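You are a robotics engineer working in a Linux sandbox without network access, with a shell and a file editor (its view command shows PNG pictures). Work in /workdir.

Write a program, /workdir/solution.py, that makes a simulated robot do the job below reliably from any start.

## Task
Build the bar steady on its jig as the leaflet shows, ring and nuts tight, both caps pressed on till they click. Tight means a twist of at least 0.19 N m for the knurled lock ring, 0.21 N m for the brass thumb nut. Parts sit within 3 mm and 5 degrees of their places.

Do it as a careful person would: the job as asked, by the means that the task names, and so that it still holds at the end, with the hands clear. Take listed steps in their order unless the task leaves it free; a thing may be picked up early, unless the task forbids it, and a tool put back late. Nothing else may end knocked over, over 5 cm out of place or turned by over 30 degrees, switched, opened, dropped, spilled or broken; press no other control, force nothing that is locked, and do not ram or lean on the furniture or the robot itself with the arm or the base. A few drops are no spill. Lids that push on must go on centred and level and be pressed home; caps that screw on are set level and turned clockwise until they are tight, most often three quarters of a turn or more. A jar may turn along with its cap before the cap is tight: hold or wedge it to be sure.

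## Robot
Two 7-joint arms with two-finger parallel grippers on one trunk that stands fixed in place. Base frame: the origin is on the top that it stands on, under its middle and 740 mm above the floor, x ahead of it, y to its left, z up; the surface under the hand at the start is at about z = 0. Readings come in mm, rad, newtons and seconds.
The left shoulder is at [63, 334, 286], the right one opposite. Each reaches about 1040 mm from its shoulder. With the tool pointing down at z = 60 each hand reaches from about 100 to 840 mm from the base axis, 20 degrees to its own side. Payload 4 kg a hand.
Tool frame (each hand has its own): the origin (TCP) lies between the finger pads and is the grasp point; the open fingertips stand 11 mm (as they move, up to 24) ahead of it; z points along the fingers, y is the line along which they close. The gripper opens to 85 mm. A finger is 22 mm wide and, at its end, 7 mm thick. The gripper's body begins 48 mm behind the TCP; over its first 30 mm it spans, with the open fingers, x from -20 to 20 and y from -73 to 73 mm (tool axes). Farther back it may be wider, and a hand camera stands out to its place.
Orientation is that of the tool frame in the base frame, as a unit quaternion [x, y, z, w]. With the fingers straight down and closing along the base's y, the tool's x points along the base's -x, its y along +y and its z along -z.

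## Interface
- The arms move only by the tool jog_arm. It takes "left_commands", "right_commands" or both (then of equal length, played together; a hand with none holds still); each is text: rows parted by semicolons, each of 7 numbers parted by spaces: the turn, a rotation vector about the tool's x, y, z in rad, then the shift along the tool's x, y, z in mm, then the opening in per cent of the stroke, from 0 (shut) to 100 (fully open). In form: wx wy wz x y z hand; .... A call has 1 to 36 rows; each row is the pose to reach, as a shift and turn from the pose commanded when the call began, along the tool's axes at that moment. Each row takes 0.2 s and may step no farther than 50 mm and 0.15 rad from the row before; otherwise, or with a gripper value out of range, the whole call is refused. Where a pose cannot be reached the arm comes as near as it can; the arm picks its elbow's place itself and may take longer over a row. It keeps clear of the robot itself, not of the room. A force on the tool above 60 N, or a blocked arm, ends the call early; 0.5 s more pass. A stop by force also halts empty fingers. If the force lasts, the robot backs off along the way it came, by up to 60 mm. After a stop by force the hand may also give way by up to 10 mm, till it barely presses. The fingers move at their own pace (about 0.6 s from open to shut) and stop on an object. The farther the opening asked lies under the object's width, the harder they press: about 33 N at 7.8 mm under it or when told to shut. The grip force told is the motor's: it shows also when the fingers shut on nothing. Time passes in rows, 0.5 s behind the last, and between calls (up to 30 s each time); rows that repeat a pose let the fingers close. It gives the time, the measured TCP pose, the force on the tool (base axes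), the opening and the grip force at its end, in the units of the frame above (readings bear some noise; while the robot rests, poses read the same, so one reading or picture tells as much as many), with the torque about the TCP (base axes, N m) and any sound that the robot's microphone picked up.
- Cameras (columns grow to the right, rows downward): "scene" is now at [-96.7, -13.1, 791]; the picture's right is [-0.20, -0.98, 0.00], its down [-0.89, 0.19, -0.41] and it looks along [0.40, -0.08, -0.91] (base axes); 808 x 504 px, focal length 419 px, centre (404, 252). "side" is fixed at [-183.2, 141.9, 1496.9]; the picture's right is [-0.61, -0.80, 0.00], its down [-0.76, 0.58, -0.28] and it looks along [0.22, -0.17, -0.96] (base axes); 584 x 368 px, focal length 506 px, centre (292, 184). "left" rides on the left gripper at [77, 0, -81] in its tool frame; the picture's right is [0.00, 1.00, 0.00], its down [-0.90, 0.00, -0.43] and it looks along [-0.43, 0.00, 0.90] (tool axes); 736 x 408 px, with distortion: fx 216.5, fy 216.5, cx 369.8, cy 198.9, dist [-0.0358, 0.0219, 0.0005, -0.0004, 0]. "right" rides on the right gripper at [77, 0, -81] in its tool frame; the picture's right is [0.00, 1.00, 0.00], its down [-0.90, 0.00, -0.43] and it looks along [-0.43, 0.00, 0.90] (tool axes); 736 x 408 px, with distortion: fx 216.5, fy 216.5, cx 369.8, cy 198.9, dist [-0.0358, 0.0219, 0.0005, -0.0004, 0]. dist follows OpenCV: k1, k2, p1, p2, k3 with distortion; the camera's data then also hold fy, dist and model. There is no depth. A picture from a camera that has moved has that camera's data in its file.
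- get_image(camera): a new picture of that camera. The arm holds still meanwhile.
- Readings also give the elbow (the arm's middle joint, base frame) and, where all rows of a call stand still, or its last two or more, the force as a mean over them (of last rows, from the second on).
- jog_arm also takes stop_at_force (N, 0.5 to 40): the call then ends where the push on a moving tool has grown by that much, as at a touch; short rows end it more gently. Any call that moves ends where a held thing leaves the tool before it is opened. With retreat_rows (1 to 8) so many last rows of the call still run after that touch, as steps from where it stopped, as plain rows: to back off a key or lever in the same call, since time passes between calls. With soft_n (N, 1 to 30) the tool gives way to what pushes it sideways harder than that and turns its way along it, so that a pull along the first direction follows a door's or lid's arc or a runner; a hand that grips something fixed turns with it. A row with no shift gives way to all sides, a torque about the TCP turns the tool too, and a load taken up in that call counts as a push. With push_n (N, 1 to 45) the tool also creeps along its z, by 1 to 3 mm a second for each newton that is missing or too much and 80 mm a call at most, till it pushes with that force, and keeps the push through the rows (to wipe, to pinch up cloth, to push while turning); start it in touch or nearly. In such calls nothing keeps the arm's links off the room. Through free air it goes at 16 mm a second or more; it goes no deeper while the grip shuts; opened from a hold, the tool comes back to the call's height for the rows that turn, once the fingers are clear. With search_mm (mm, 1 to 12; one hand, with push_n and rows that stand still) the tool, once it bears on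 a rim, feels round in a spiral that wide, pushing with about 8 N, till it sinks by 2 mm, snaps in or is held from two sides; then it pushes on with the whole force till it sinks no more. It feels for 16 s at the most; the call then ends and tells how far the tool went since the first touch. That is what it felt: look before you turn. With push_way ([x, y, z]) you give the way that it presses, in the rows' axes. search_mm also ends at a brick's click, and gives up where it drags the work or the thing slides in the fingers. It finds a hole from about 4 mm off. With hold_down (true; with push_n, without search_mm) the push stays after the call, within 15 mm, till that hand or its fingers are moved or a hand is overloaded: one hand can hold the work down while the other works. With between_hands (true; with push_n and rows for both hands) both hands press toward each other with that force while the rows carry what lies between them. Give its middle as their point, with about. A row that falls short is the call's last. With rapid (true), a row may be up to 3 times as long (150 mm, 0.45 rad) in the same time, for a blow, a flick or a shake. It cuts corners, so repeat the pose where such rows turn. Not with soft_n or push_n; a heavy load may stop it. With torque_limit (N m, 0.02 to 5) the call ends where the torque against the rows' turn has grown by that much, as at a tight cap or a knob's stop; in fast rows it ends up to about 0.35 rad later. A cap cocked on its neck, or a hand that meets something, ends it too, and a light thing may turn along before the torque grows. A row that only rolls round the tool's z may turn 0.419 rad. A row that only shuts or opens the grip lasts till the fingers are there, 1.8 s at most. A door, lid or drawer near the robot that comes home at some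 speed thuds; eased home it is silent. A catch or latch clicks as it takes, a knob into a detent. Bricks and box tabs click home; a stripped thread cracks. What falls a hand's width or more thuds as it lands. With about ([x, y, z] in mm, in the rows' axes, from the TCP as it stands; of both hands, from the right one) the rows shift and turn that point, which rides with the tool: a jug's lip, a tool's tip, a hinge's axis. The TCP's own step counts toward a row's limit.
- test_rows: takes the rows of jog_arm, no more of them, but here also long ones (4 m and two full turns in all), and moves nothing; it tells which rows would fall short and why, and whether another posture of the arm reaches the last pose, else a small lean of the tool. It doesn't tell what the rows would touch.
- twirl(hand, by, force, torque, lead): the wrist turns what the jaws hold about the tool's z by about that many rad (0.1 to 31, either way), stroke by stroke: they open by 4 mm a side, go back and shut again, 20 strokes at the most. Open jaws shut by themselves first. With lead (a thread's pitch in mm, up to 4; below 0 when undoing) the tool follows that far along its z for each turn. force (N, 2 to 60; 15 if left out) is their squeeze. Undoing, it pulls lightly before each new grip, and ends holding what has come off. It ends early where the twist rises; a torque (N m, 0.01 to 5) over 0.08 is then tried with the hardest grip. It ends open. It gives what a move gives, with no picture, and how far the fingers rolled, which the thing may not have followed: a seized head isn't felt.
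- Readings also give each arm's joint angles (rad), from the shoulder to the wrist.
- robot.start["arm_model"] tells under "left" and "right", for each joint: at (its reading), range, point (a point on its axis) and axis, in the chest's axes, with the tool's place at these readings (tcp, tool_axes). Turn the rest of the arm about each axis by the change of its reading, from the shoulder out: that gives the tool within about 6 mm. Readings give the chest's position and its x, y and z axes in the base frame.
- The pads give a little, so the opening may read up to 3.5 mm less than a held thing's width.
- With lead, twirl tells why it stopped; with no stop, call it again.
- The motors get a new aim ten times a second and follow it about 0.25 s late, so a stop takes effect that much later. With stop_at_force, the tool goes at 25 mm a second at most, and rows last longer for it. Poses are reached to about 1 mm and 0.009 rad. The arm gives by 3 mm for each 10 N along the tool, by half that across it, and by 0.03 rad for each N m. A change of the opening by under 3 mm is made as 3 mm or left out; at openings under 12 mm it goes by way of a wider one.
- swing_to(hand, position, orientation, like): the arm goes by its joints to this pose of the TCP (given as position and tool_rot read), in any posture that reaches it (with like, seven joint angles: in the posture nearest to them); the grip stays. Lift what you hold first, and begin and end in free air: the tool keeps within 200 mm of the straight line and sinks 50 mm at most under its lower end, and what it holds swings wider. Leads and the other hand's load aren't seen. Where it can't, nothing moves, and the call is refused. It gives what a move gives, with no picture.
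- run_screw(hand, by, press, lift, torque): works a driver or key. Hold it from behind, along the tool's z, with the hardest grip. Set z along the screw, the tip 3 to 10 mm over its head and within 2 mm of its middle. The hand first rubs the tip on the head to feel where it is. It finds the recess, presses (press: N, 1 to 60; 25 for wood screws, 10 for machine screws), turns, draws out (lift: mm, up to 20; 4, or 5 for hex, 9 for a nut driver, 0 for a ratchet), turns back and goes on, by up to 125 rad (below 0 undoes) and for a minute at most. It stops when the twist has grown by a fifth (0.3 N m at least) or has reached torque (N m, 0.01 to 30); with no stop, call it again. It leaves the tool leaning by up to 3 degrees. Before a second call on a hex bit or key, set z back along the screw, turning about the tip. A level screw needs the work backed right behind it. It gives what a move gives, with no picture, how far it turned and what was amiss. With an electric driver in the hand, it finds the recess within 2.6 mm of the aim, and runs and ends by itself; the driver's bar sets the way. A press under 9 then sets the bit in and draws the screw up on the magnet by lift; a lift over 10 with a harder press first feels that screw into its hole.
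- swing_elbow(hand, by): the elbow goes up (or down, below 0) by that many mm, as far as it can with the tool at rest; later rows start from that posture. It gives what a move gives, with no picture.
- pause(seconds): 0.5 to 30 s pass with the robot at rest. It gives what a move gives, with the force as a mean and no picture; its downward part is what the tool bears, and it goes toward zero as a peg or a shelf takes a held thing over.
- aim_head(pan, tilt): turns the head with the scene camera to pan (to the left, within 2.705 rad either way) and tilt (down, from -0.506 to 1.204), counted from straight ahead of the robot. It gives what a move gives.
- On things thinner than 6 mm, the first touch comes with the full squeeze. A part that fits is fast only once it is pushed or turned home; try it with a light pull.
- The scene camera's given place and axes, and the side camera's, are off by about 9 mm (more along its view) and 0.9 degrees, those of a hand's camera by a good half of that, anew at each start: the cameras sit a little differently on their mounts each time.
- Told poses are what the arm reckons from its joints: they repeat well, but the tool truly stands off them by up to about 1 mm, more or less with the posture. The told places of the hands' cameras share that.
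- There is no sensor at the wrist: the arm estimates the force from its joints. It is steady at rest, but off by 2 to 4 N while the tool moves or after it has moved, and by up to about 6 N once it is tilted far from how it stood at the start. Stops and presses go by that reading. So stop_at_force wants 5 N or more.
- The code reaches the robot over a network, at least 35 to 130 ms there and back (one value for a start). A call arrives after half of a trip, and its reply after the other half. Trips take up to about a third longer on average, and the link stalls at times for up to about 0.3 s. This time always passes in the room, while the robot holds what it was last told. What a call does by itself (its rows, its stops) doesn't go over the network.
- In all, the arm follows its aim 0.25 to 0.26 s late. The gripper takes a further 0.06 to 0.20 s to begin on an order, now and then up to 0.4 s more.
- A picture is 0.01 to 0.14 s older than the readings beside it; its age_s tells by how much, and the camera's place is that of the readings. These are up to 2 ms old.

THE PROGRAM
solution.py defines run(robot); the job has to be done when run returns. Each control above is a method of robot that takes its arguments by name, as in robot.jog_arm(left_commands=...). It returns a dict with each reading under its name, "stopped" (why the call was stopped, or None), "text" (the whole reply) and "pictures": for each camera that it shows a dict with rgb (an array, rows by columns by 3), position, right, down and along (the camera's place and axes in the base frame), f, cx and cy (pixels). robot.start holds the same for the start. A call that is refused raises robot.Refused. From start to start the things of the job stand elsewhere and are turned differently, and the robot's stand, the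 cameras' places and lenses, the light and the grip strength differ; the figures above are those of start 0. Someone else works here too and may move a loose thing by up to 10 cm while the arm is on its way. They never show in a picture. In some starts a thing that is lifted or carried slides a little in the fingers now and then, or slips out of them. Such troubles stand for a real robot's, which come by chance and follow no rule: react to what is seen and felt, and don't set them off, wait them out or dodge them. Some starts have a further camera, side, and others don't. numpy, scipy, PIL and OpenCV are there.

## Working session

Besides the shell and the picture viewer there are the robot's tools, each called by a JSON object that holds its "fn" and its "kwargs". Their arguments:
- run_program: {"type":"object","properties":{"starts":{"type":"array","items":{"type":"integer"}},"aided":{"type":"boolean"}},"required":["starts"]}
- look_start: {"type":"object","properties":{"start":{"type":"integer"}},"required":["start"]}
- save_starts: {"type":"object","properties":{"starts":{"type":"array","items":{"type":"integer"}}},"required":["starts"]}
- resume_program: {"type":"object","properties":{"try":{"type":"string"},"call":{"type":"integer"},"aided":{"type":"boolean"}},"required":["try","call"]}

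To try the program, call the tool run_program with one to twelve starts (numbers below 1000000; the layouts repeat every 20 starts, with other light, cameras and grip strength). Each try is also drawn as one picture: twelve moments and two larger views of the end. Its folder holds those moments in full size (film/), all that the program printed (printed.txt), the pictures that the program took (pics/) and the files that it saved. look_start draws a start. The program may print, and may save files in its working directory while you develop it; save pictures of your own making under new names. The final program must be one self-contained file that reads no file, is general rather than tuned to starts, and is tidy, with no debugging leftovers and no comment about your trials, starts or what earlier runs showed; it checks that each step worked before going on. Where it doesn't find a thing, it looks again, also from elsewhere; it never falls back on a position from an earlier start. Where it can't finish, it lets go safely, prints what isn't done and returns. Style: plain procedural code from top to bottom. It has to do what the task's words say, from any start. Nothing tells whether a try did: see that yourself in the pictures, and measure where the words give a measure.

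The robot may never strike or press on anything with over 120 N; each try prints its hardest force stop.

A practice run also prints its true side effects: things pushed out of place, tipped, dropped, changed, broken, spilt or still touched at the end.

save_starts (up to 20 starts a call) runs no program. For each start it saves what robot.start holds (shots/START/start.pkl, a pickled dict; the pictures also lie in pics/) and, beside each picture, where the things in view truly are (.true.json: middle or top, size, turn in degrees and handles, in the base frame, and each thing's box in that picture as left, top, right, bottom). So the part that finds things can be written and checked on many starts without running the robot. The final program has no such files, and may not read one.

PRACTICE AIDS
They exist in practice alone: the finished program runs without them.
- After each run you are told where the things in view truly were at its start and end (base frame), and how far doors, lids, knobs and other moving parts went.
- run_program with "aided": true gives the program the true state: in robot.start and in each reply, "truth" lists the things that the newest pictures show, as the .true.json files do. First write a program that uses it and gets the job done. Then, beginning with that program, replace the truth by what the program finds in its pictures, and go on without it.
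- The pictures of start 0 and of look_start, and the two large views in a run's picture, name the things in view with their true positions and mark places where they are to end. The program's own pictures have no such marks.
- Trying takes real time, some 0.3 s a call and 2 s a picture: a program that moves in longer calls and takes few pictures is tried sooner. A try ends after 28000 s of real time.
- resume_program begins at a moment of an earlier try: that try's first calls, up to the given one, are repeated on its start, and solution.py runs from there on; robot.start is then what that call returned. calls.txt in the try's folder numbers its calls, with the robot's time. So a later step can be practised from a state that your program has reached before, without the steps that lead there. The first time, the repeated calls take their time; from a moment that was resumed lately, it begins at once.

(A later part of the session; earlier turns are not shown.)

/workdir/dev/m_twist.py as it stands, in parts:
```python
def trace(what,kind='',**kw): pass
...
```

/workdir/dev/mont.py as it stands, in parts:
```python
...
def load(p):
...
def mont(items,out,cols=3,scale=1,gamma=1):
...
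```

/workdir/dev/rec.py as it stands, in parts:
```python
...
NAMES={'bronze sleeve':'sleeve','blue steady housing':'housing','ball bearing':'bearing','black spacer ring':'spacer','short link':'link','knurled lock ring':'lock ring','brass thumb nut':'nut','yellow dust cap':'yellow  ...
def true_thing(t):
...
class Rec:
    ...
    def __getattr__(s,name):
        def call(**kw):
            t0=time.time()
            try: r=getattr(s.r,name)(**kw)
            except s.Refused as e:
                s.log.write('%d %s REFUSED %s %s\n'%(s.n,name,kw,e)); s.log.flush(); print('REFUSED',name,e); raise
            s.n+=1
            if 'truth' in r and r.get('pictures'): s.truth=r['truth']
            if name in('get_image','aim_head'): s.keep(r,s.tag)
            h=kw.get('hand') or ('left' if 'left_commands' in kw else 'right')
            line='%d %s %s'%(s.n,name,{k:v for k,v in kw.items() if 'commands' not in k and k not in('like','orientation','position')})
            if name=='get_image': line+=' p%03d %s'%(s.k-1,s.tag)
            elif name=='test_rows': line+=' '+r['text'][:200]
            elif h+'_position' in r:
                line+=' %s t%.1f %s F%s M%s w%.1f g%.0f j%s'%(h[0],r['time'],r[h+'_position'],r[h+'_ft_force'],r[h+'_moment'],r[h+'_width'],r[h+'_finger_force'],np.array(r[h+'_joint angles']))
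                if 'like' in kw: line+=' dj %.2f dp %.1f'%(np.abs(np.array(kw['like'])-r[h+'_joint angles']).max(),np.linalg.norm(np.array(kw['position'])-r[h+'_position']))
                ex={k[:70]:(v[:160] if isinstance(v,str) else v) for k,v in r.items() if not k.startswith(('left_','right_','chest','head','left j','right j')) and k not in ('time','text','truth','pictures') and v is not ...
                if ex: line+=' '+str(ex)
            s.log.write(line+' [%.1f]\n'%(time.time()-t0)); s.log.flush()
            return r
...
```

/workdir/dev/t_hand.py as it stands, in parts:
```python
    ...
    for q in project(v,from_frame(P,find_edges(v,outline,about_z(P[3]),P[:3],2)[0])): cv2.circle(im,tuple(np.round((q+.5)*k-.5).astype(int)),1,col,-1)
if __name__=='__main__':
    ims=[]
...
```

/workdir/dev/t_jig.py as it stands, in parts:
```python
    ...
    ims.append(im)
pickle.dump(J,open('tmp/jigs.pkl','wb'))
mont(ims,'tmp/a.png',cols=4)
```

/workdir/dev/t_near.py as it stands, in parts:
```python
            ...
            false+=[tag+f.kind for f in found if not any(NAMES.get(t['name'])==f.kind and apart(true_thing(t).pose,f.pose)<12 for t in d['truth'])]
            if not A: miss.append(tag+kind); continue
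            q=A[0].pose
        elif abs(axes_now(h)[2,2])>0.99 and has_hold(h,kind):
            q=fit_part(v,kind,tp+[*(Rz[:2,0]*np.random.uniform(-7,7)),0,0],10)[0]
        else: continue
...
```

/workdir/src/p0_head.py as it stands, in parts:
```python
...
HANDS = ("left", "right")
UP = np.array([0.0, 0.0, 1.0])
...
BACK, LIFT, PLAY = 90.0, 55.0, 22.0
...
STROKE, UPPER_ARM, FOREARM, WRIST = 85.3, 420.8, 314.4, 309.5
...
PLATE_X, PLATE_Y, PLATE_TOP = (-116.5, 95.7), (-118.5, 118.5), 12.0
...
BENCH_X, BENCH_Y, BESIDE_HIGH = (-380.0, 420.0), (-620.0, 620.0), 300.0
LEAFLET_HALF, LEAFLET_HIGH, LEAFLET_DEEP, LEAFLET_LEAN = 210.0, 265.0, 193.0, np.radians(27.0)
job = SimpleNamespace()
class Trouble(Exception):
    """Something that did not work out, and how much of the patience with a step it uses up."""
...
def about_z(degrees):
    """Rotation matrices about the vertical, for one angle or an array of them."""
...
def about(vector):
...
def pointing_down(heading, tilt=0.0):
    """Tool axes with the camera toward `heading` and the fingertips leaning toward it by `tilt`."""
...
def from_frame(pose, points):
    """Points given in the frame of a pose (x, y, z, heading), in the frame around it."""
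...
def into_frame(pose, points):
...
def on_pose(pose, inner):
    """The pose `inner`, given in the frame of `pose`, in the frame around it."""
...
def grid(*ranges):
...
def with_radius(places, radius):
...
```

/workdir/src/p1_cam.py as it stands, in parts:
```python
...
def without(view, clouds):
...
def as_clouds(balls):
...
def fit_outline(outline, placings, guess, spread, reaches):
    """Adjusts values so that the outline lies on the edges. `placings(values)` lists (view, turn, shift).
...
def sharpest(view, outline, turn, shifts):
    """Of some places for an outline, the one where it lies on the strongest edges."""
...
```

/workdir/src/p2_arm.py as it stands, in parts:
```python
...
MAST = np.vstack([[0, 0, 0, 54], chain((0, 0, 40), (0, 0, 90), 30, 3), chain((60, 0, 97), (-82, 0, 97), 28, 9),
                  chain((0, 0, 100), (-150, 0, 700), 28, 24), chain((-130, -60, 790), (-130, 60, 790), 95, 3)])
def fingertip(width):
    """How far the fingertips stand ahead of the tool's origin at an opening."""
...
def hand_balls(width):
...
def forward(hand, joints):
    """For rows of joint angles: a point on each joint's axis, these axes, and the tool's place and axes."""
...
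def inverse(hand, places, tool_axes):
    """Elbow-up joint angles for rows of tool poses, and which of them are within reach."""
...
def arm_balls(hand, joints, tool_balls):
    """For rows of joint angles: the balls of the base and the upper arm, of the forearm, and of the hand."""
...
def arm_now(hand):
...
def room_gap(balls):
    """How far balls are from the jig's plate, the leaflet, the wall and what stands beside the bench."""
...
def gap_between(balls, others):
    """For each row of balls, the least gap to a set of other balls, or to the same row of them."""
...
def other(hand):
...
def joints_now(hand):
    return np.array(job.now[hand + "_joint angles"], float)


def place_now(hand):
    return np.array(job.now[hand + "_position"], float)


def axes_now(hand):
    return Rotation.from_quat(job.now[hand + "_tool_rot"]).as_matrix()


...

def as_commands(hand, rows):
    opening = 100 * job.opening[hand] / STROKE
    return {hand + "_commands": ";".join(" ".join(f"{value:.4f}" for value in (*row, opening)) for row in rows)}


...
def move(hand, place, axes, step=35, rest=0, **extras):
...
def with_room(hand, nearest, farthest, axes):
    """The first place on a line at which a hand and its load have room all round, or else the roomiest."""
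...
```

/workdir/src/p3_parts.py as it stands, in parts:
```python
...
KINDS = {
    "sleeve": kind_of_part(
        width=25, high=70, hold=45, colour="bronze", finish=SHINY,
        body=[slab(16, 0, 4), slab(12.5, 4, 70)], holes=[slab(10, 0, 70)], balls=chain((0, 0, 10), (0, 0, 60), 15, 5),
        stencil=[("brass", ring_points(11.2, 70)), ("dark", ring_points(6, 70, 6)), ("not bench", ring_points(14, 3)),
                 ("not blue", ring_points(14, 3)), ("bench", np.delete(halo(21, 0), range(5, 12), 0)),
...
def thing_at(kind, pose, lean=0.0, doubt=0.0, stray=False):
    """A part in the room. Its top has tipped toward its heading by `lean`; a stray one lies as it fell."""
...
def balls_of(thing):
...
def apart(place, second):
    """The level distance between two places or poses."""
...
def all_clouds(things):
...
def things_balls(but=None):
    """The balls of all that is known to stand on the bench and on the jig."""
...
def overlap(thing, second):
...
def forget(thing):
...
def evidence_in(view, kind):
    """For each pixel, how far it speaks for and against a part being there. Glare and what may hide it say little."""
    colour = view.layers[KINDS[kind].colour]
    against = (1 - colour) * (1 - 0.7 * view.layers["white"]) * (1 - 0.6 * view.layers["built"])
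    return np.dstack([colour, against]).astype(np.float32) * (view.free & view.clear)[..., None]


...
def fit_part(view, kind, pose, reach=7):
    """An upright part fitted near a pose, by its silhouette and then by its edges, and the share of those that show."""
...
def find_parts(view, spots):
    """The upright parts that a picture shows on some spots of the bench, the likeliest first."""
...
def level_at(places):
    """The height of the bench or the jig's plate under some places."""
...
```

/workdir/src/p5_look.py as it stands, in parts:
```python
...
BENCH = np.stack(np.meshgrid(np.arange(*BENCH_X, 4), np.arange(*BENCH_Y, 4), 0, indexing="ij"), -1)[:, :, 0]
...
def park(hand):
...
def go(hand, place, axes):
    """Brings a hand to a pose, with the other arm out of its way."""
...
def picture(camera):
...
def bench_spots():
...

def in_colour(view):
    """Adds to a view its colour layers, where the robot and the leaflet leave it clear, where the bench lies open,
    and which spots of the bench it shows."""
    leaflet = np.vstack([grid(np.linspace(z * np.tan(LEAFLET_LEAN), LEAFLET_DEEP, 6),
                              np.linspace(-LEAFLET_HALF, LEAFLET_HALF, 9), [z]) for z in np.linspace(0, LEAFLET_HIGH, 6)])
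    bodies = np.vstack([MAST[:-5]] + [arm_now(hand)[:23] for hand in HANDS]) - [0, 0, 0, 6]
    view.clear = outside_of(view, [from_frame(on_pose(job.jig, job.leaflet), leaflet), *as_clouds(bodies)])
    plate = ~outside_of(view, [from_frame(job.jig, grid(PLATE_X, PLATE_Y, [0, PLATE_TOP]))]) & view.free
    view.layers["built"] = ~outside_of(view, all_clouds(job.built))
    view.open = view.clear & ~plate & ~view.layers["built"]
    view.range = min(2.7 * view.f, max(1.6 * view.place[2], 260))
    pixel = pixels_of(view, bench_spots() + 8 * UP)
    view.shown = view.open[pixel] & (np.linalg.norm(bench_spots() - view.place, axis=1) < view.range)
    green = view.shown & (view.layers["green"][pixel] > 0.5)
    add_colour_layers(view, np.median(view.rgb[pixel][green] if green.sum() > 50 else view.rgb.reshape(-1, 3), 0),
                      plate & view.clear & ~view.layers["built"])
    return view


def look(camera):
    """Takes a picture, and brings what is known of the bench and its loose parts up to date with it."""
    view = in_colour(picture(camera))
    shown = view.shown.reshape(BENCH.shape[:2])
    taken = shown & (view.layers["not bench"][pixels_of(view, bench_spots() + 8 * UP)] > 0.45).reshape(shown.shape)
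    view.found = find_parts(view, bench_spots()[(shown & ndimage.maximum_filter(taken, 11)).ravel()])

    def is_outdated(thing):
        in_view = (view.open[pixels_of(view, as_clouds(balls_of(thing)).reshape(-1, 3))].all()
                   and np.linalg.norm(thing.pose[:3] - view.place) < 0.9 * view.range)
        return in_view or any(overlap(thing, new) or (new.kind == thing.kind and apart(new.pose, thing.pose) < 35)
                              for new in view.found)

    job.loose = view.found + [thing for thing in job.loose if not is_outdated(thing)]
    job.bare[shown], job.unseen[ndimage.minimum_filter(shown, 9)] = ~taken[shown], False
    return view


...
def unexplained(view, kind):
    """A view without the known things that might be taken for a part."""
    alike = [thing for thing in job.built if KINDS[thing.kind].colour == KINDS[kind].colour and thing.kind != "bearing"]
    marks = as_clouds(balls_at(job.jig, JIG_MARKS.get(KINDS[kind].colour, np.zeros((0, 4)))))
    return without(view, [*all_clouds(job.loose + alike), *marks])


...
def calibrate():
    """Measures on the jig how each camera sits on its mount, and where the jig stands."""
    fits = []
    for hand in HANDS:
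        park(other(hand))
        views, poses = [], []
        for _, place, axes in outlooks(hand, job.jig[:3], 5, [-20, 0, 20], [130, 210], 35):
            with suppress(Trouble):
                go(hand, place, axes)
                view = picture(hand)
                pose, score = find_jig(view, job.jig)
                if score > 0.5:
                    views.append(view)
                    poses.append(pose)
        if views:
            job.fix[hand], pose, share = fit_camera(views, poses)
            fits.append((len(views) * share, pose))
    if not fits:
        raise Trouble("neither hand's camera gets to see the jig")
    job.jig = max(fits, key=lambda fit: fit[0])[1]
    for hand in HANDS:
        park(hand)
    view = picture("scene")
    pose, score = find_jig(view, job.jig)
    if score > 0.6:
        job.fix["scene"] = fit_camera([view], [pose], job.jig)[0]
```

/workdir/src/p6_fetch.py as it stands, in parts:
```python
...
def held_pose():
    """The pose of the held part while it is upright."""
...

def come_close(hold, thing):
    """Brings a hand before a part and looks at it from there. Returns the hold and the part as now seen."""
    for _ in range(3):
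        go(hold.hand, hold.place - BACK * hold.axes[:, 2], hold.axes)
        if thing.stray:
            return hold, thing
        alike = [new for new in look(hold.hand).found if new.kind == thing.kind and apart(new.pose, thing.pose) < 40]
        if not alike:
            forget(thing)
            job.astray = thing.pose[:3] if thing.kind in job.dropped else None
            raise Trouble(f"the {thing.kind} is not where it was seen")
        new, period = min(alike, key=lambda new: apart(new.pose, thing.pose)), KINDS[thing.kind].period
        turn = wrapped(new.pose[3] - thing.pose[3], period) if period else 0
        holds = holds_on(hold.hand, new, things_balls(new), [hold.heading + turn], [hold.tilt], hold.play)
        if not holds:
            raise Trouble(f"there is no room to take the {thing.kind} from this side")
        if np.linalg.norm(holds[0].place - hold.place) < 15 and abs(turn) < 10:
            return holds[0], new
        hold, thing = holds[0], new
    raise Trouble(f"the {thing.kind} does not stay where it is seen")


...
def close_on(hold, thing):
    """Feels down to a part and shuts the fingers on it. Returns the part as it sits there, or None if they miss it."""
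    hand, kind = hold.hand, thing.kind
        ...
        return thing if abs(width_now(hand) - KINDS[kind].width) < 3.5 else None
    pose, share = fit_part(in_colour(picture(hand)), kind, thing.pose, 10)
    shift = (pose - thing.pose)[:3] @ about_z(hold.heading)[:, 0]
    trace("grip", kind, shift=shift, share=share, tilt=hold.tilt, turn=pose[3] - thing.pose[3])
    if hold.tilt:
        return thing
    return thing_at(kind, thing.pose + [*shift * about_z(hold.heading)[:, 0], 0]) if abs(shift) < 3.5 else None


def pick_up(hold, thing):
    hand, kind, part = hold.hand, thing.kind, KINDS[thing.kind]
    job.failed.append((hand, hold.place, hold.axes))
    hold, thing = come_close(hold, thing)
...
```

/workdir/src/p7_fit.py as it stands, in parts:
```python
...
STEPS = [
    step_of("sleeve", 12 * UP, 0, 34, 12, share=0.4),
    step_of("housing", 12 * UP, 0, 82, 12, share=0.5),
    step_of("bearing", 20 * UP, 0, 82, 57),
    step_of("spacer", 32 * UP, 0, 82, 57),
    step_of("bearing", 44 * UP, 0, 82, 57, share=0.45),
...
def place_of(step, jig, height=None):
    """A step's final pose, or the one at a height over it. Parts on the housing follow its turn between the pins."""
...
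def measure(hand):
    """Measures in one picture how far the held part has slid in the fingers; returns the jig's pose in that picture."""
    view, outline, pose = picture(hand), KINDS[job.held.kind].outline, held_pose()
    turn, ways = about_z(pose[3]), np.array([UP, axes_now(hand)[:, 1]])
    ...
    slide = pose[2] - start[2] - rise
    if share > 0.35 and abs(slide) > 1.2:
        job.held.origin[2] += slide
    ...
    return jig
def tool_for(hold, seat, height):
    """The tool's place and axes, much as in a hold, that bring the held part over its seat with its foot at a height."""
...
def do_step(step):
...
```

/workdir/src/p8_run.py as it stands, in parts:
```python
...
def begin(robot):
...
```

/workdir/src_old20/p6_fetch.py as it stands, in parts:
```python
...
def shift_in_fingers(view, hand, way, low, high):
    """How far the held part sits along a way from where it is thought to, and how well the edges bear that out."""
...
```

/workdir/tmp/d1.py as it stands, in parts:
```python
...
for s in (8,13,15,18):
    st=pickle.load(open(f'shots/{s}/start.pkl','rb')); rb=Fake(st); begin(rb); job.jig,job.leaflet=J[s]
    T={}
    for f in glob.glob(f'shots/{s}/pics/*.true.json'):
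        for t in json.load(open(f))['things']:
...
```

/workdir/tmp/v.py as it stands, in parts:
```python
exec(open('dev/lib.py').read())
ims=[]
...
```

View /workdir/tmp/a.png

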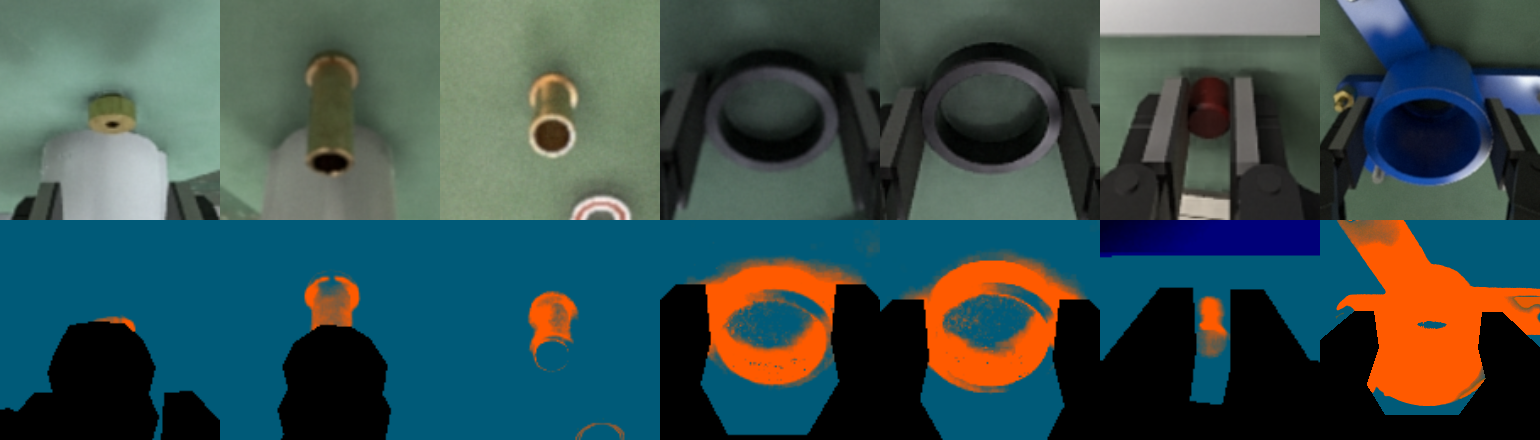

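```bash
cd /workdir; python3 - <<'E'
def sub(p,a,b,n=1):
    s=open(p).read(); assert s.count(a)>=1,(p,a); open(p,'w').write(s.replace(a,b))
sub('src/p3_parts.py','''    against = (1 - colour) * (1 - 0.7 * view.layers["white"]) * (1 - 0.6 * view.layers["built"])
    return np.dstack([colour, against]).astype(np.float32) * (view.free & view.clear)[..., None]''',
'''    against = (1 - colour) * (1 - 0.7 * view.layers["white"]) * (1 - 0.6 * (view.built | ~view.clear))
    known = view.free & view.clear if KINDS[kind].colour in ("black", "grey") else view.free
    return np.dstack([colour, against]).astype(np.float32) * known[..., None]''')
sub('src/p5_look.py','view.layers["built"]','view.built')
sub('src/p5_look.py','''    view.found = find_parts(view, bench_spots()[(shown & ndimage.maximum_filter(taken, 11)).ravel()])
''','''    spots = bench_spots()[(ndimage.maximum_filter(shown, 7) & ndimage.maximum_filter(taken, 11)).ravel()]
    view.found = find_parts(view, spots[level_at(spots) == 0])
''')
sub('src/p5_look.py','''    return without(view, [*all_clouds(job.loose + alike), *marks])''','''    return without(view, [*all_clouds(job.loose + alike), *marks, leaflet_cloud()])''')
sub('src/p5_look.py','''def in_colour(view):''','''def leaflet_cloud():
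    layers = [grid(np.linspace(z * np.tan(LEAFLET_LEAN), LEAFLET_DEEP, 6), np.linspace(-1, 1, 9) * LEAFLET_HALF, [z])
              for z in np.linspace(0, LEAFLET_HIGH, 6)]
    return from_frame(on_pose(job.jig, job.leaflet), np.vstack(layers))


def in_colour(view):''')
s=open('src/p5_look.py').read(); a=s.index('    leaflet = np.vstack([grid(np.linspace(z'); b=s.index('    bodies = np.vstack')
open('src/p5_look.py','w').write(s[:a]+s[b:])
sub('src/p5_look.py','[from_frame(on_pose(job.jig, job.leaflet), leaflet), *as_clouds(bodies)]','[leaflet_cloud(), *as_clouds(bodies)]')
sub('src/p6_fetch.py','''        alike = [new for new in look(hold.hand).found if new.kind == thing.kind and apart(new.pose, thing.pose) < 40]
        if not alike:
            forget(thing)
            job.astray = thing.pose[:3] if thing.kind in job.dropped else None
            raise Trouble(f"the {thing.kind} is not where it was seen")
        new, period = min(alike, key=lambda new: apart(new.pose, thing.pose)), KINDS[thing.kind].period
''','''        new, period = seen_again(hold.hand, thing), KINDS[thing.kind].period
''')
sub('src/p6_fetch.py','''def come_close(hold, thing):''','''def seen_again(hand, thing):
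    """A part as a hand's camera shows it now: found near its place, or else fitted to the edges there."""
    view = look(hand)
    forget(thing)
    alike = [new for new in view.found if new.kind == thing.kind and apart(new.pose, thing.pose) < 40]
    if alike:
        return min(alike, key=lambda new: apart(new.pose, thing.pose))
    pose, share = fit_part(view, thing.kind, thing.pose)
    new = thing_at(thing.kind, pose, doubt=0.7)
    if share < 0.85 * KINDS[thing.kind].share or any(overlap(new, found) for found in view.found):
        job.astray = thing.pose[:3] if thing.kind in job.dropped else None
        raise Trouble(f"the {thing.kind} is not where it was seen")
    job.loose.append(new)
    return new


def come_close(hold, thing):''')
sub('src/p6_fetch.py','''    pose, share = fit_part(in_colour(picture(hand)), kind, thing.pose, 10)
    shift = (pose - thing.pose)[:3] @ about_z(hold.heading)[:, 0]
    trace("grip", kind, shift=shift, share=share, tilt=hold.tilt, turn=pose[3] - thing.pose[3])
    if hold.tilt:
        return thing
    return thing_at(kind, thing.pose + [*shift * about_z(hold.heading)[:, 0], 0]) if abs(shift) < 3.5 else None
''','''    if hold.tilt:
        return thing
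    ahead, across, _ = about_z(hold.heading).T
    pose = thing.pose + [*across * (across @ (place_now(hand) - thing.pose[:3])), 0]
    shift, share = shift_in_fingers(picture(hand), kind, pose, ahead, across, -8, 8)
    trace("grip", kind, shift=shift, share=share)
    return thing_at(kind, pose + [*shift * ahead, 0]) if abs(shift) < 3.5 else None
''')
sub('src/p6_fetch.py','''def seen_again(hand, thing):''','''def shift_in_fingers(view, kind, pose, way, across, least, most):
    """How far along a way from a pose a held part sits, and how well the edges bear that out."""
    outline, turn = KINDS[kind].outline, about_z(pose[3])
    start = sharpest(view, outline, turn, pose[:3] + np.arange(least, most, 0.5)[:, None] * way)
    (along, _), share = fit_outline(outline, lambda trial: [(view, turn, start + trial @ [way, across])],
                                    (0, 0), (2, 1), (2, 1.5))
    return (start - pose[:3]) @ way + along, share


def seen_again(hand, thing):''')
s=open('src/p7_fit.py').read(); a=s.index('    view, outline, pose = picture(hand)'); b=s.index('    if share > 0.35')
open('src/p7_fit.py','w').write(s[:a]+'''    view = picture(hand)
    slide, share = shift_in_fingers(view, job.held.kind, held_pose(), -UP, axes_now(hand)[:, 1], -3, 12)
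'''+s[b:])
sub('dev/t_near.py',"q=fit_part(v,kind,tp+[*(Rz[:2,0]*np.random.uniform(-7,7)),0,0],10)[0]","p0=tp+[*(Rz[:2,0]*np.random.uniform(-5,5)),0,0]; q=p0+[*Rz[:,0]*shift_in_fingers(v,kind,p0,Rz[:,0],Rz[:,1],-8,8)[0],0]")
sub('dev/t_near.py',"if not A: miss.append(tag+kind); continue","if not A: miss.append(tag+kind+' %.2f'%fit_part(v,kind,tp+[2,2,0,0])[1]); continue")
E
(python3 dev/t_near.py runs/020_start{4,5,6,7,8,9} runs/019_start{0,1} > tmp/o1 2>&1 &  python3 dev/t_near.py runs/020_start{10,11,12,13,14,18} runs/019_start{2,3} > tmp/o2 2>&1; wait); for f in tmp/o1 tmp/o2; do grep -E '^(near|grip)' $f; tail -12 $f; done
```

```text
sleeve     n 6 mean [ 0.8 -0.  0.  0. ] sd [0.3 0. 0. 0. ] max [1.2 0. 0. 0. ]
housing    n 6 mean [-0. 0. 0. 0.] sd [0.9 0. 0. 0. ] max [1.8 0. 0. 0. ]
bearing    n13 mean [ 0.6 -0.  0.  0. ] sd [0.7 0. 0. 0. ] max [1.9 0. 0. 0. ]
spacer     n 6 mean [0.8 0. 0. 0. ] sd [0.7 0. 0. 0. ] max [2.2 0. 0. 0. ]
lock ring  n 6 mean [-0. -0. 0. 0.] sd [0.2 0. 0. 0. ] max [0.3 0. 0. 0. ]
link       n22 mean [ 0.5 -0.  0.  0. ] sd [0.6 0. 0. 0. ] max [1.6 0. 0. 0. ]
nut        n17 mean [ 0.4 -0.  0.  0. ] sd [0.4 0. 0. 0. ] max [1. 0. 0. 0.]
red cap    n 5 mean [1.3 0. 0. 0. ] sd [0.6 0. 0. 0. ] max [2.2 0. 0. 0. ]
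yellow cap n 4 mean [1.1 0. 0. 0. ] sd [0.9 0. 0. 0. ] max [1.7 0. 0. 0. ]

miss [] false [] 148 104.35286521911621

sleeve     n 6 mean [0.5 0. 0. 0. ] sd [0.7 0. 0. 0. ] max [1. 0. 0. 0.]
housing    n12 mean [ 0.4 -0.  0.  0. ] sd [0.9 0. 0. 0. ] max [1.6 0. 0. 0. ]
bearing    n12 mean [ 0.5 -0.  0.  0. ] sd [0.8 0. 0. 0. ] max [1.7 0. 0. 0. ]
spacer     n 7 mean [-0. -0. 0. 0.] sd [0.9 0. 0. 0. ] max [1.8 0. 0. 0. ]
lock ring  n 4 mean [-0.1 0.  0.  0. ] sd [0.4 0. 0. 0. ] max [0.6 0. 0. 0. ]
link       n12 mean [ 0.5 -0.  0.  0. ] sd [0.2 0. 0. 0. ] max [0.8 0. 0. 0. ]
nut        n 9 mean [ 0.2 -0.  0.  0. ] sd [0.4 0. 0. 0. ] max [0.9 0. 0. 0. ]
red cap    n 1 mean [-0.7 -0.  0.  0. ] sd [0. 0. 0. 0.] max [0.7 0. 0. 0. ]
yellow cap n 1 mean [ 0.6 -0.  0.  0. ] sd [0. 0. 0. 0.] max [0.6 0. 0. 0. ]

miss ['0_start13p020sleeve 0.64'] false ['0_start18p030yellow cap'] 108 99.43073081970215
```

```bash
cd /workdir; cat > dev/t_plan.py <<'E'
exec(open('dev/lib.py').read())
def trace(*a,**k): pass
class Fake:
    class Refused(Exception): pass
    def __init__(s,st): s.start=st; s.n=0; s.paths=[]
    def put(s,hand,p,R,j,w=None):
        r=dict(job.now); r[hand+'_position']=list(p); r[hand+'_tool_rot']=Rotation.from_matrix(R).as_quat(); r[hand+'_joint angles']=list(j); r['stopped']=None
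        if w is not None: r[hand+'_width']=w
        return r
    def swing_to(s,hand,position,orientation,like):
        s.n+=1
        if job.held:
            J=np.linspace(joints_now(hand),like,int(np.abs(joints_now(hand)-like).max()/0.04)+2); _,_,P,A=forward(hand,J)
            s.paths+=list((P+A@job.held.origin)[:,2])
        return s.put(hand,position,Rotation.from_quat(orientation).as_matrix(),like)
    def test_rows(s,**k): return {'text':''}
    def jog_arm(s,**k):
        hand='left' if 'left_commands' in k else 'right'; row=np.array(k[hand+'_commands'].split(';')[-1].split(),float)
        p=place_now(hand)+axes_now(hand)@row[3:6]; R=axes_now(hand)@about(row[:3]); j=inverse(hand,p[None],R[None])[0][0]
        return s.put(hand,p,R,j,row[6]*STROKE/100 or KINDS[job.cur].width)
def seen_again(hand,thing): return thing
def shift_in_fingers(*a): return 0,1
def picture(c): return None
def measure(h): return job.jig
def screw_on(step,hold): job.notes.append('s%d'%hold.stroke)
def tamp(*a): pass
def check(step,hand): job.built.append(thing_at(step.kind,place_of(step,job.jig)))
def put_on(step,hold):
    hand=hold.hand; seat=place_of(step,job.jig,step.seat)
    go(hand, with_room(hand, tool_for(hold, seat, step.entry + 25)[0], hold.place + BACK * UP, hold.axes), hold.axes)
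    job.low = hand, hold.place + BACK * UP; move(hand,*tool_for(hold,seat,seat[2])); job.notes.append('%s%.0f'%(hand[0].upper(),hold.cost))
_pu=pick_up
def pick_up(hold,thing): job.notes.append('%s%d'%(hold.hand[0],hold.tilt)); _pu(hold,thing)
def look_for(kind): raise Trouble('gone '+kind,99)
J=pickle.load(open('tmp/jigs.pkl','rb'))
def scene(s):
    st=pickle.load(open(f'shots/{s}/start.pkl','rb')); rb=Fake(st); begin(rb); job.jig,job.leaflet=J[s]; job.notes=[]
    T={}
    for f in glob.glob(f'shots/{s}/pics/*.true.json'):
        for t in json.load(open(f))['things']:
            if t['name'] in NAMES: T[(t['name'],tuple(t['centre']))]=t
    job.loose=[true_thing(t) for t in T.values()]
    for t in job.loose: t.pose[2]=round(t.pose[2])
    for h in HANDS: park(h)
    S=bench_spots(); B=np.vstack([things_balls(),MAST[:13],*[arm_now(h)[:3] for h in HANDS]])
    job.bare=((apart(S[:,None],B[None])-B[:,3]).min(1)>6)&(level_at(S)==0)&(room_gap(with_radius(S+30*UP,0))>10)&(apart(S,np.zeros(2))<750)
    job.bare=job.bare.reshape(BENCH.shape[:2]); return rb
if __name__=='__main__':
  for s in map(int,sys.argv[1:]):
    rb=scene(s); t0=time.time(); out=[]; Z=[]
    for step in STEPS:
        job.cur=step.kind; job.notes=[]; rb.paths=[]
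        try: do_step(step)
        except Trouble as e:
            job.notes.append('!!'+str(e)); job.held=job.low=None; check(step,None)
        out.append(step.kind[:3]+':'+'.'.join(job.notes)+('^%d'%max(rb.paths) if rb.paths and max(rb.paths)>135 else '')); Z+=rb.paths
    print(s,' '.join(out),'| z',np.percentile(Z,[25,50,75,95]).round(),rb.n,'%.0fs'%(time.time()-t0),flush=True)
E
(python3 dev/t_plan.py 0 1 2 3 4 5 6 7 8 9 > tmp/o1 2>&1 & python3 dev/t_plan.py 10 11 12 13 14 15 16 17 18 19 > tmp/o2 2>&1; wait); cat tmp/o1 tmp/o2
```

```text
0 sle:r0.R0 hou:l0.L2 bea:r-15.l0.L3 spa:l0.L3 bea:r-30.l0.L3 loc:l0.L2.s165 lin:r-15.r0.R2 lin:r-15.r0.R3 lin:r-15.r0.R2 nut:l0.L2.s165 nut:r0.R2.s165 nut:l15.r0.R2.s165 red:r0.R2 yel:r0.R2 | z [ 63.  75.  89. 113.] 111 13s
1 sle:l0.L0 hou:l0.L2 bea:r0.R3 spa:r0.R3 bea:l-30.l0.L3 loc:l15.l0.L2.s165 lin:r0.R2 lin:r0.R3 lin:r0.l0.L2 nut:r0.R2.s165 nut:r0.R2.s165 nut:!!gone nut red:r0.R2 yel:l15.l0.L2 | z [ 64.  76.  94. 114.] 80 10s
2 sle:l0.L0 hou:r0.R2 bea:r0.R3 spa:r0.R3 bea:r15.l0.L3 loc:l0.L2.s165 lin:r0.R2 lin:l0.L3 lin:r0.R2 nut:r0.R2.s165 nut:r0.R2.s165 nut:r-15.r0.R2.s165 red:l0.L2 yel:l15.r0.R2 | z [ 64.  70.  82. 116.] 75 11s
3 sle:l0.L0 hou:r0.R2 bea:l0.L3 spa:r15.l0.L3 bea:r0.R3 loc:l0.L2.s165 lin:r0.R2 lin:l0.L3 lin:r0.R2 nut:l0.L2.s165 nut:r0.R2.s165 nut:r-15.r0.R2.s165 red:l0.L2 yel:l-15.l0.L2 | z [ 61.  69.  89. 113.] 97 12s
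4 sle:r0.R0 hou:r0.R2 bea:r-15.r0.R3 spa:r-15.r0.R3 bea:l-30.l0.L3 loc:l15.l0.L2.s165 lin:r0.R2 lin:r0.l0.L3 lin:r0.l0.L2 nut:r0.R2.s165 nut:l-15.r0.R2.s165 nut:r-42.l0.L2.s165 red:l0.L2 yel:r0.R2 | z [ 61.  69.  85. 113.] 105 14s
5 sle:l0.L0 hou:l0.L2^135 bea:l0.L3 spa:r0.R3 bea:l0.L3 loc:r-15.l0.L2.s165 lin:r0.R2 lin:r0.l0.L3 lin:r0.l0.L2^144 nut:r0.R2.s165 nut:l-15.r0.R2.s165 nut:l-30.l0.L2.s165 red:r0.l0.L2 yel:r0.R2 | z [ 60.  69.  84. 117.] 117 15s
6 sle:r0.R0 hou:l0.L2 bea:r0.R3 spa:r15.r0.R3 bea:r-15.r0.R3 loc:r0.R2.s165 lin:r0.R2 lin:l0.L2 lin:r0.R2 nut:r0.R2.s165 nut:l0.L2.s165 nut:r-42.l0.L2.s165 red:r0.R2 yel:r0.R2 | z [ 63.  72.  89. 110.] 79 11s
7 sle:r-30.l0.L0 hou:r0.R2 bea:r0.R3 spa:r-15.r0.R3 bea:l0.L3 loc:r0.R2.s165 lin:r0.R2 lin:r0.R2 lin:r0.R2 nut:l0.L2.s165 nut:l0.L2.s165 nut:l-15.l0.L2.s165 red:l0.L2 yel:r0.R2 | z [ 63.  72.  93. 114.] 78 10s
8 sle:l-15.l0.L0 hou:l0.L2 bea:r0.R3 spa:r0.R3 bea:l0.L3 loc:r0.R2.s165 lin:r0.R2 lin:r0.l0.L2 lin:r0.R2 nut:l15.l0.L2.s165 nut:r-30.r0.R2.s165 nut:l-30.l0.L2.s165 red:l0.L2 yel:r0.R2 | z [ 60.  69.  80. 108.] 85 12s
9 sle:l15.r0.R0 hou:l0.L2 bea:l0.L3 spa:l0.L3 bea:r0.R3 loc:r0.R2.s165 lin:r0.R2 lin:r0.l0.L2 lin:r0.l0.L2 nut:r0.R2.s165 nut:r0.R2.s165 nut:r-30.l0.L2.s165 red:l0.L2 yel:r-15.r0.R2 | z [ 65.  75.  94. 114.] 99 12s
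10 sle:r0.R0 hou:l0.L2^137 bea:r0.R3 spa:r0.R3 bea:r15.r0.R3 loc:l0.L2.s165 lin:r0.R2 lin:r0.R3 lin:r0.R2 nut:l0.L2.s165 nut:r0.R2.s165 nut:l0.L2.s165 red:l0.L2 yel:r0.R2 | z [ 64.  73.  97. 116.] 73 9s
11 sle:l0.L0 hou:l0.L2 bea:r0.R3 spa:r0.R3 bea:l0.L3 loc:r-30.l0.L2.s165^139 lin:r-15.r0.R2 lin:r-15.l0.L2 lin:r-15.r0.R2 nut:r0.R2.s165 nut:r0.R2.s165 nut:r0.l0.L2.s165 red:l0.L2 yel:r0.R2 | z [ 65.  80.  99. 116.] 98 12s
12 sle:r0.R0 hou:r0.R2 bea:r0.R3 spa:r15.r0.R3 bea:l0.L3 loc:l-30.r0.R2.s165 lin:l0.L2 lin:r0.R2 lin:r-15.r0.R2 nut:r0.R2.s165 nut:r0.R2.s165 nut:r-15.r0.R2.s165 red:l0.L2 yel:r0.R2 | z [ 61.  69.  85. 112.] 77 11s
13 sle:l0.L0 hou:l0.L2 bea:r0.R3 spa:l0.L3 bea:l0.L3 loc:r15.l0.L2.s165^366 lin:l0.L2 lin:l0.r0.R3^368 lin:l-15.l0.L3 nut:r0.R2.s165 nut:r0.R2.s165 nut:l0.L2.s165 red:r-15.l0.L2^297 yel:r15.!!there is no free way for the arm | z [ 79. 177. 280. 348.] 102 23s
14 sle:l0.L0 hou:l0.L2 bea:r0.R3 spa:r15.r0.R3 bea:l0.L3 loc:r0.R2.s165 lin:r0.R2 lin:r0.R3 lin:r0.R2 nut:r0.R2.s165 nut:r0.R2.s165 nut:l15.r0.R2.s165 red:l0.L2 yel:l-15.r0.R2 | z [ 62.  69.  86. 110.] 84 11s
15 sle:!!no hand gets to the place of the sleeve hou:l0.r0.R4^269 bea:!!no hand gets to the place of the bearing spa:!!no hand gets to the place of the spacer bea:!!no hand gets to the place of the bearing loc:!!no hand gets to the place of the lock ring lin:r0.R2 lin:!!no hand gets to the place of the link lin:r0.R2 nut:r0.R3.s165 nut:!!no hand gets to the place of the nut nut:r15.r0.R3.s150 red:!!no hand gets to the place of the red cap yel:!!no hand gets to the place of the yellow cap | z [ 65.  82. 109. 249.] 29 6s
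16 sle:l0.L0 hou:l0.L2 bea:r0.R3 spa:l0.L3 bea:l0.L3 loc:r0.R2.s165 lin:l0.L2 lin:l0.L3 lin:r-15.r0.R2 nut:r0.R2.s165 nut:l0.L2.s165 nut:l15.r0.R2.s165 red:r0.R2 yel:r0.R2 | z [ 62.  74.  91. 111.] 82 9s
17 sle:r0.R0 hou:l0.L2^137 bea:r0.R3 spa:r0.R3 bea:r0.R3 loc:l0.L2.s165 lin:r0.R2 lin:r0.R3 lin:r0.R2 nut:r0.R2.s165 nut:l15.r0.R2.s165 nut:r-15.r0.R2.s165 red:r0.R2 yel:r0.R2 | z [ 62.  70.  91. 116.] 70 10s
18 sle:l0.r0.R0^345 hou:l-15.r0.R2^276 bea:r0.R3 spa:l0.r0.R3 bea:r0.R3 loc:r-15.r0.R2.s165 lin:r0.R2 lin:!!no hand gets to the place of the link lin:l0.L2 nut:l0.L2.s165 nut:l15.r0.R3.s165 nut:l0.r0.R2.s165 red:l0.r0.R2 yel:l15.r0.R2 | z [ 62.  80. 107. 270.] 120 16s
19 sle:l0.L0 hou:l0.L2 bea:l0.L3 spa:r0.R3 bea:l15.r0.R3 loc:l0.L2.s165 lin:r0.R2 lin:r0.R3 lin:r0.R2 nut:r0.R2.s165 nut:l0.L3.s165 nut:r-30.l0.L2.s165 red:r-30.l0.L2 yel:r0.R2 | z [ 63.  72.  91. 112.] 94 12s
```

```bash
cd /workdir; cat > dev/top.py <<'E'
exec(open('dev/t_plan.py').read().split("if __name__")[0])
def top(extra=[],k=0.55):
    im=np.full((int(900*k),int(1350*k),3),255,np.uint8)
    def px(p): q=into_frame(job.jig,np.array(p)[:3]); return int((675-q[1])*k),int((470-q[0])*k)
    def poly(P,c): cv2.polylines(im,[np.array([px(p) for p in P])],True,c,1)
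    poly(from_frame(job.jig,grid(BENCH_X,BENCH_Y,[0])[[0,1,3,2]]),(0,150,0)); poly(from_frame(job.jig,grid(PLATE_X,PLATE_Y,[0])[[0,1,3,2]]),(0,0,0))
    poly(from_frame(on_pose(job.jig,job.leaflet),grid([0,LEAFLET_DEEP],[-210,210],[0])[[0,1,3,2]]),(150,100,0))
    for b in MAST[:-3]: cv2.circle(im,px(b),int(b[3]*k),(150,150,150))
    for h in HANDS:
        b=arm_now(h)[0]; cv2.circle(im,px(b),int(46*k),(255,0,0)); cv2.putText(im,h[0],px(b),0,.5,(255,0,0))
        a=job.arms[h]; 
        for q in a.range[0]: cv2.line(im,px(b),px(b[:3]+120*about_z(np.degrees(q)*a.axes[0,2])[:,0]),(255,150,150))
        cv2.line(im,px(b),px(place_now(h)),(255,0,255))
    for t in job.loose+[thing_at(s.kind,place_of(s,job.jig)) for s in STEPS]:
        for b in balls_of(t): cv2.circle(im,px(b),int(b[3]*k),(0,0,255))
    for t in job.loose: cv2.putText(im,t.kind[:3],px(t.pose),0,.4,(0,0,0))
    return im
if __name__=='__main__':
    ims=[]
    for s in map(int,sys.argv[1:]):
        scene(s); ims.append(top()); print(s,job.jig,[into_frame(job.jig,job.arms[h].points[0]) for h in HANDS],job.arms['left'].range[0],job.arms['right'].range[0])
    ims.append(cv2.resize(cv2.imread('shots/15/pics/000_scene.png')[...,::-1],ims[0].shape[1::-1]))
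    mont(ims,'tmp/a.png',cols=2)
E
python3 dev/top.py 13 15 18; ls shots/15/pics
```

```text
13 [294.29 125.19  -0.   -44.97] [array([-310.54,  -20.83,  157.4 ]), array([ 156.1 , -487.57,  157.4 ])] [-3.05  3.05] [-3.05  3.05]
15 [167.22 245.3    0.     0.94] [array([-105.82,   86.44,  157.4 ]), array([-116.61, -573.47,  157.4 ])] [-3.05  3.05] [-3.05  3.05]
18 [213.98 193.62   0.     0.11] [array([-153.81,  136.78,  157.4 ]), array([-155.1 , -523.22,  157.4 ])] [-3.05  3.05] [-3.05  3.05]
000_left.json
000_left.png
000_left.true.json
000_right.json
000_right.png
000_right.true.json
000_scene.json
000_scene.png
000_scene.true.json
000_side.json
000_side.png
000_side.true.json
```

View /workdir/tmp/a.png

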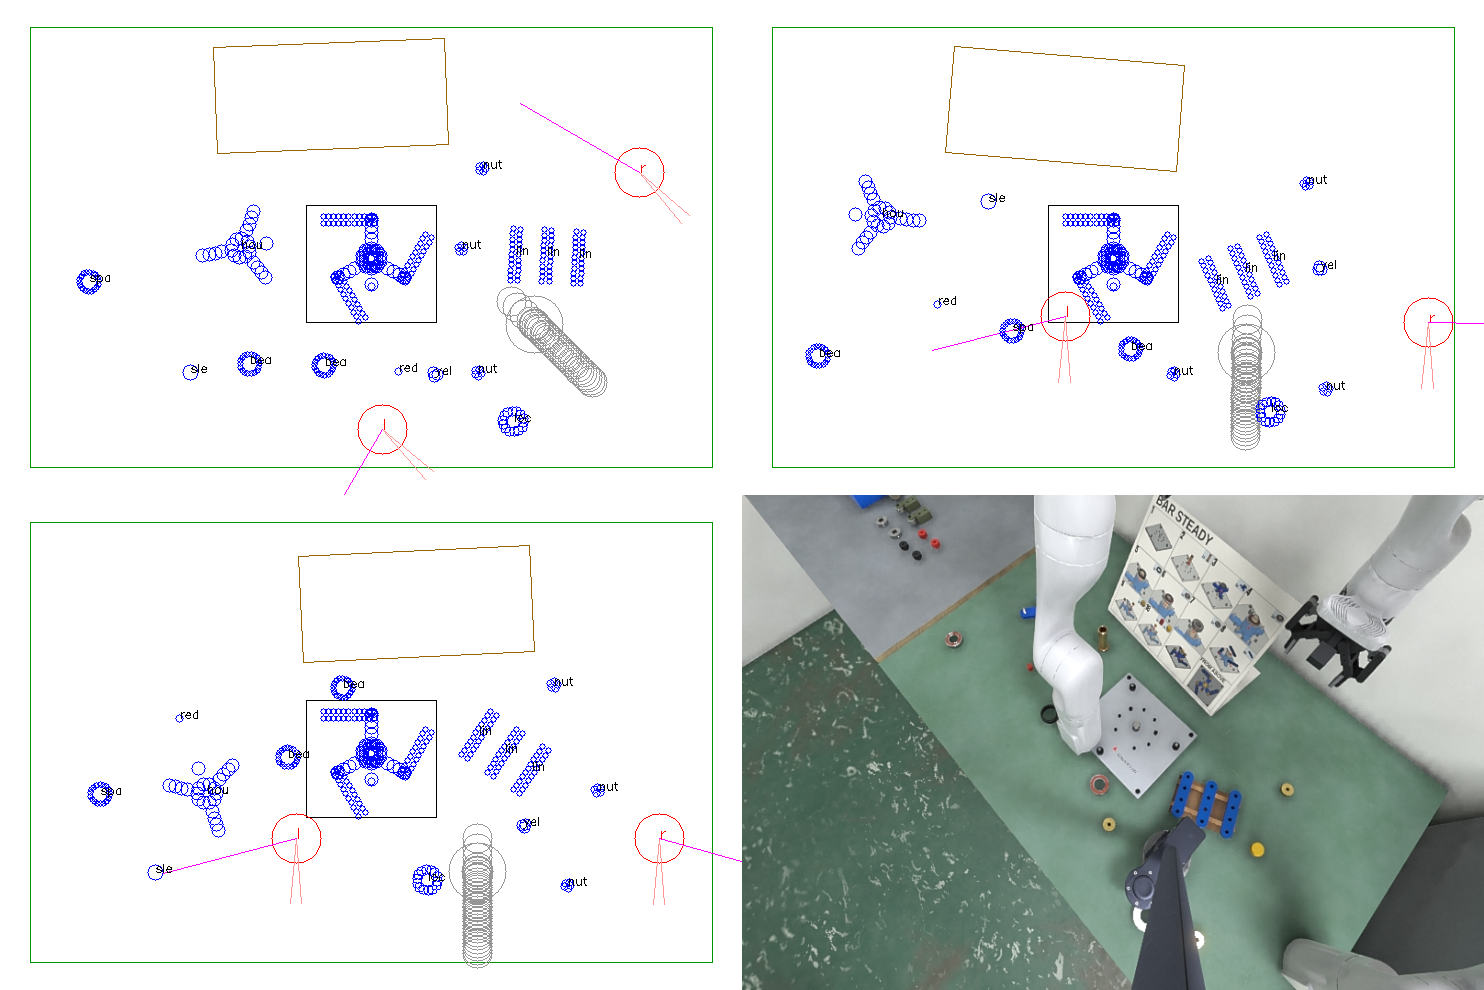

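```bash
cd /workdir; cat > tmp/d1.py <<'E'
exec(open('dev/t_plan.py').read().split("if __name__")[0])
def parts(hand,joints,tb,things):
    upper, fore, tool = arm_balls(hand, joints, tb); moving = np.concatenate([upper[:, 11:], fore, tool], 1)
    return dict(mast=gap_between(moving,MAST)-6,oth_base=gap_between(moving,job.idle[other(hand)][:7])-6,oth_up=gap_between(moving,job.idle[other(hand)][7:])-6,own=gap_between(tool,upper[:,:12]),things=gap_between(tool,things),room=room_gap(moving).min(1))
for s,k in ((18,7),(15,0)):
    scene(s); job.built=[thing_at(x.kind,place_of(x,job.jig)) for x in STEPS[:k]]; step=STEPS[k]; print(s,np.degrees(joints_now('left')))
    th=thing_at(step.kind,place_of(step,job.jig,step.seat)); part=KINDS[th.kind]
    for h in HANDS:
      for hd in th.pose[3]+np.arange(0,360,180 if part.period else 90):
        A=pointing_down(hd); p=th.pose[:3]+(part.hold+fingertip(part.width))*UP
        j,ok=inverse(h,np.array([p,p+BACK*UP]),np.array([A,A])); print(h,round(hd),ok,{k:rs(v) for k,v in parts(h,j,hand_balls(part.width+12),things_balls()).items()})
E
python3 tmp/d1.py
```

```text
18 [-105.29   -8.79    0.     97.33    0.     91.46    0.29]
left 210 [False False] {'mast': '[139.2 159.3]', 'oth_base': '[430. 433.1]', 'oth_up': '[358. 413.9]', 'own': '[ 4.2 16.4]', 'things': '[ 7.8 50.5]', 'room': '[ 10.6 100.6]'}
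left 390 [False False] {'mast': '[159.9 187.5]', 'oth_base': '[460.4 460.2]', 'oth_up': '[358. 418.9]', 'own': '[ 4.2 16.4]', 'things': '[ 7.8 50.5]', 'room': '[ 10.6 100.6]'}
right 210 [ True  True] {'mast': '[120.2 132.5]', 'oth_base': '[11.1 10.4]', 'oth_up': '[ 1. -10.5]', 'own': '[318.3 309.7]', 'things': '[ 7.8 50.5]', 'room': '[ 10.6 100.6]'}
right 390 [ True  True] {'mast': '[120.2 132.5]', 'oth_base': '[11.1 10.4]', 'oth_up': '[ 1.1 -10.3]', 'own': '[318.4 322.6]', 'things': '[ 7.8 50.5]', 'room': '[ 10.6 100.6]'}
15 [-105.32   -8.79    0.     97.35   -0.     91.44    0.31]
left 1 [False False] {'mast': '[180.3 205.1]', 'oth_base': '[467.9 467.7]', 'oth_up': '[433.6 430.8]', 'own': '[22.2 24.1]', 'things': '[ 27.7 113.9]', 'room': '[ 45.1 135.1]'}
left 91 [False False] {'mast': '[179.8 205.1]', 'oth_base': '[456.6 457.1]', 'oth_up': '[433.5 430.7]', 'own': '[7. 8.5]', 'things': '[ 27.7 113.9]', 'room': '[ 45.1 135.1]'}
left 181 [False False] {'mast': '[180.3 205. ]', 'oth_base': '[467.4 467.7]', 'oth_up': '[433.6 430.8]', 'own': '[-1.4 3.4]', 'things': '[ 27.7 113.9]', 'room': '[ 45.1 135.1]'}
left 271 [False False] {'mast': '[151.9 198.9]', 'oth_base': '[424.3 424.7]', 'oth_up': '[429.5 414.9]', 'own': '[22.2 29.5]', 'things': '[ 27.7 113.9]', 'room': '[ 45.1 135.1]'}
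right 1 [ True  True] {'mast': '[130.7 141.5]', 'oth_base': '[24.6 26.9]', 'oth_up': '[ 7.8 -2.7]', 'own': '[328.7 336.1]', 'things': '[ 27.7 113.9]', 'room': '[ 45.1 129.7]'}
right 91 [ True  True] {'mast': '[130.7 141.5]', 'oth_base': '[ 1. 28.6]', 'oth_up': '[ 7.9 -5.9]', 'own': '[328.7 336. ]', 'things': '[ 27.7 113.9]', 'room': '[ 45.1 129.7]'}
right 181 [ True  True] {'mast': '[130.7 141.4]', 'oth_base': '[-7.4 12.6]', 'oth_up': '[ -1.4 -20. ]', 'own': '[328.7 335.7]', 'things': '[ 27.7 113.9]', 'room': '[ 45.1 129.7]'}
right 271 [False False] {'mast': '[130.7 141.4]', 'oth_base': '[32.5 31.4]', 'oth_up': '[ 7.8 -2.8]', 'own': '[318.9 305.5]', 'things': '[ 27.7 113.9]', 'room': '[ 45.1 129.7]'}
```

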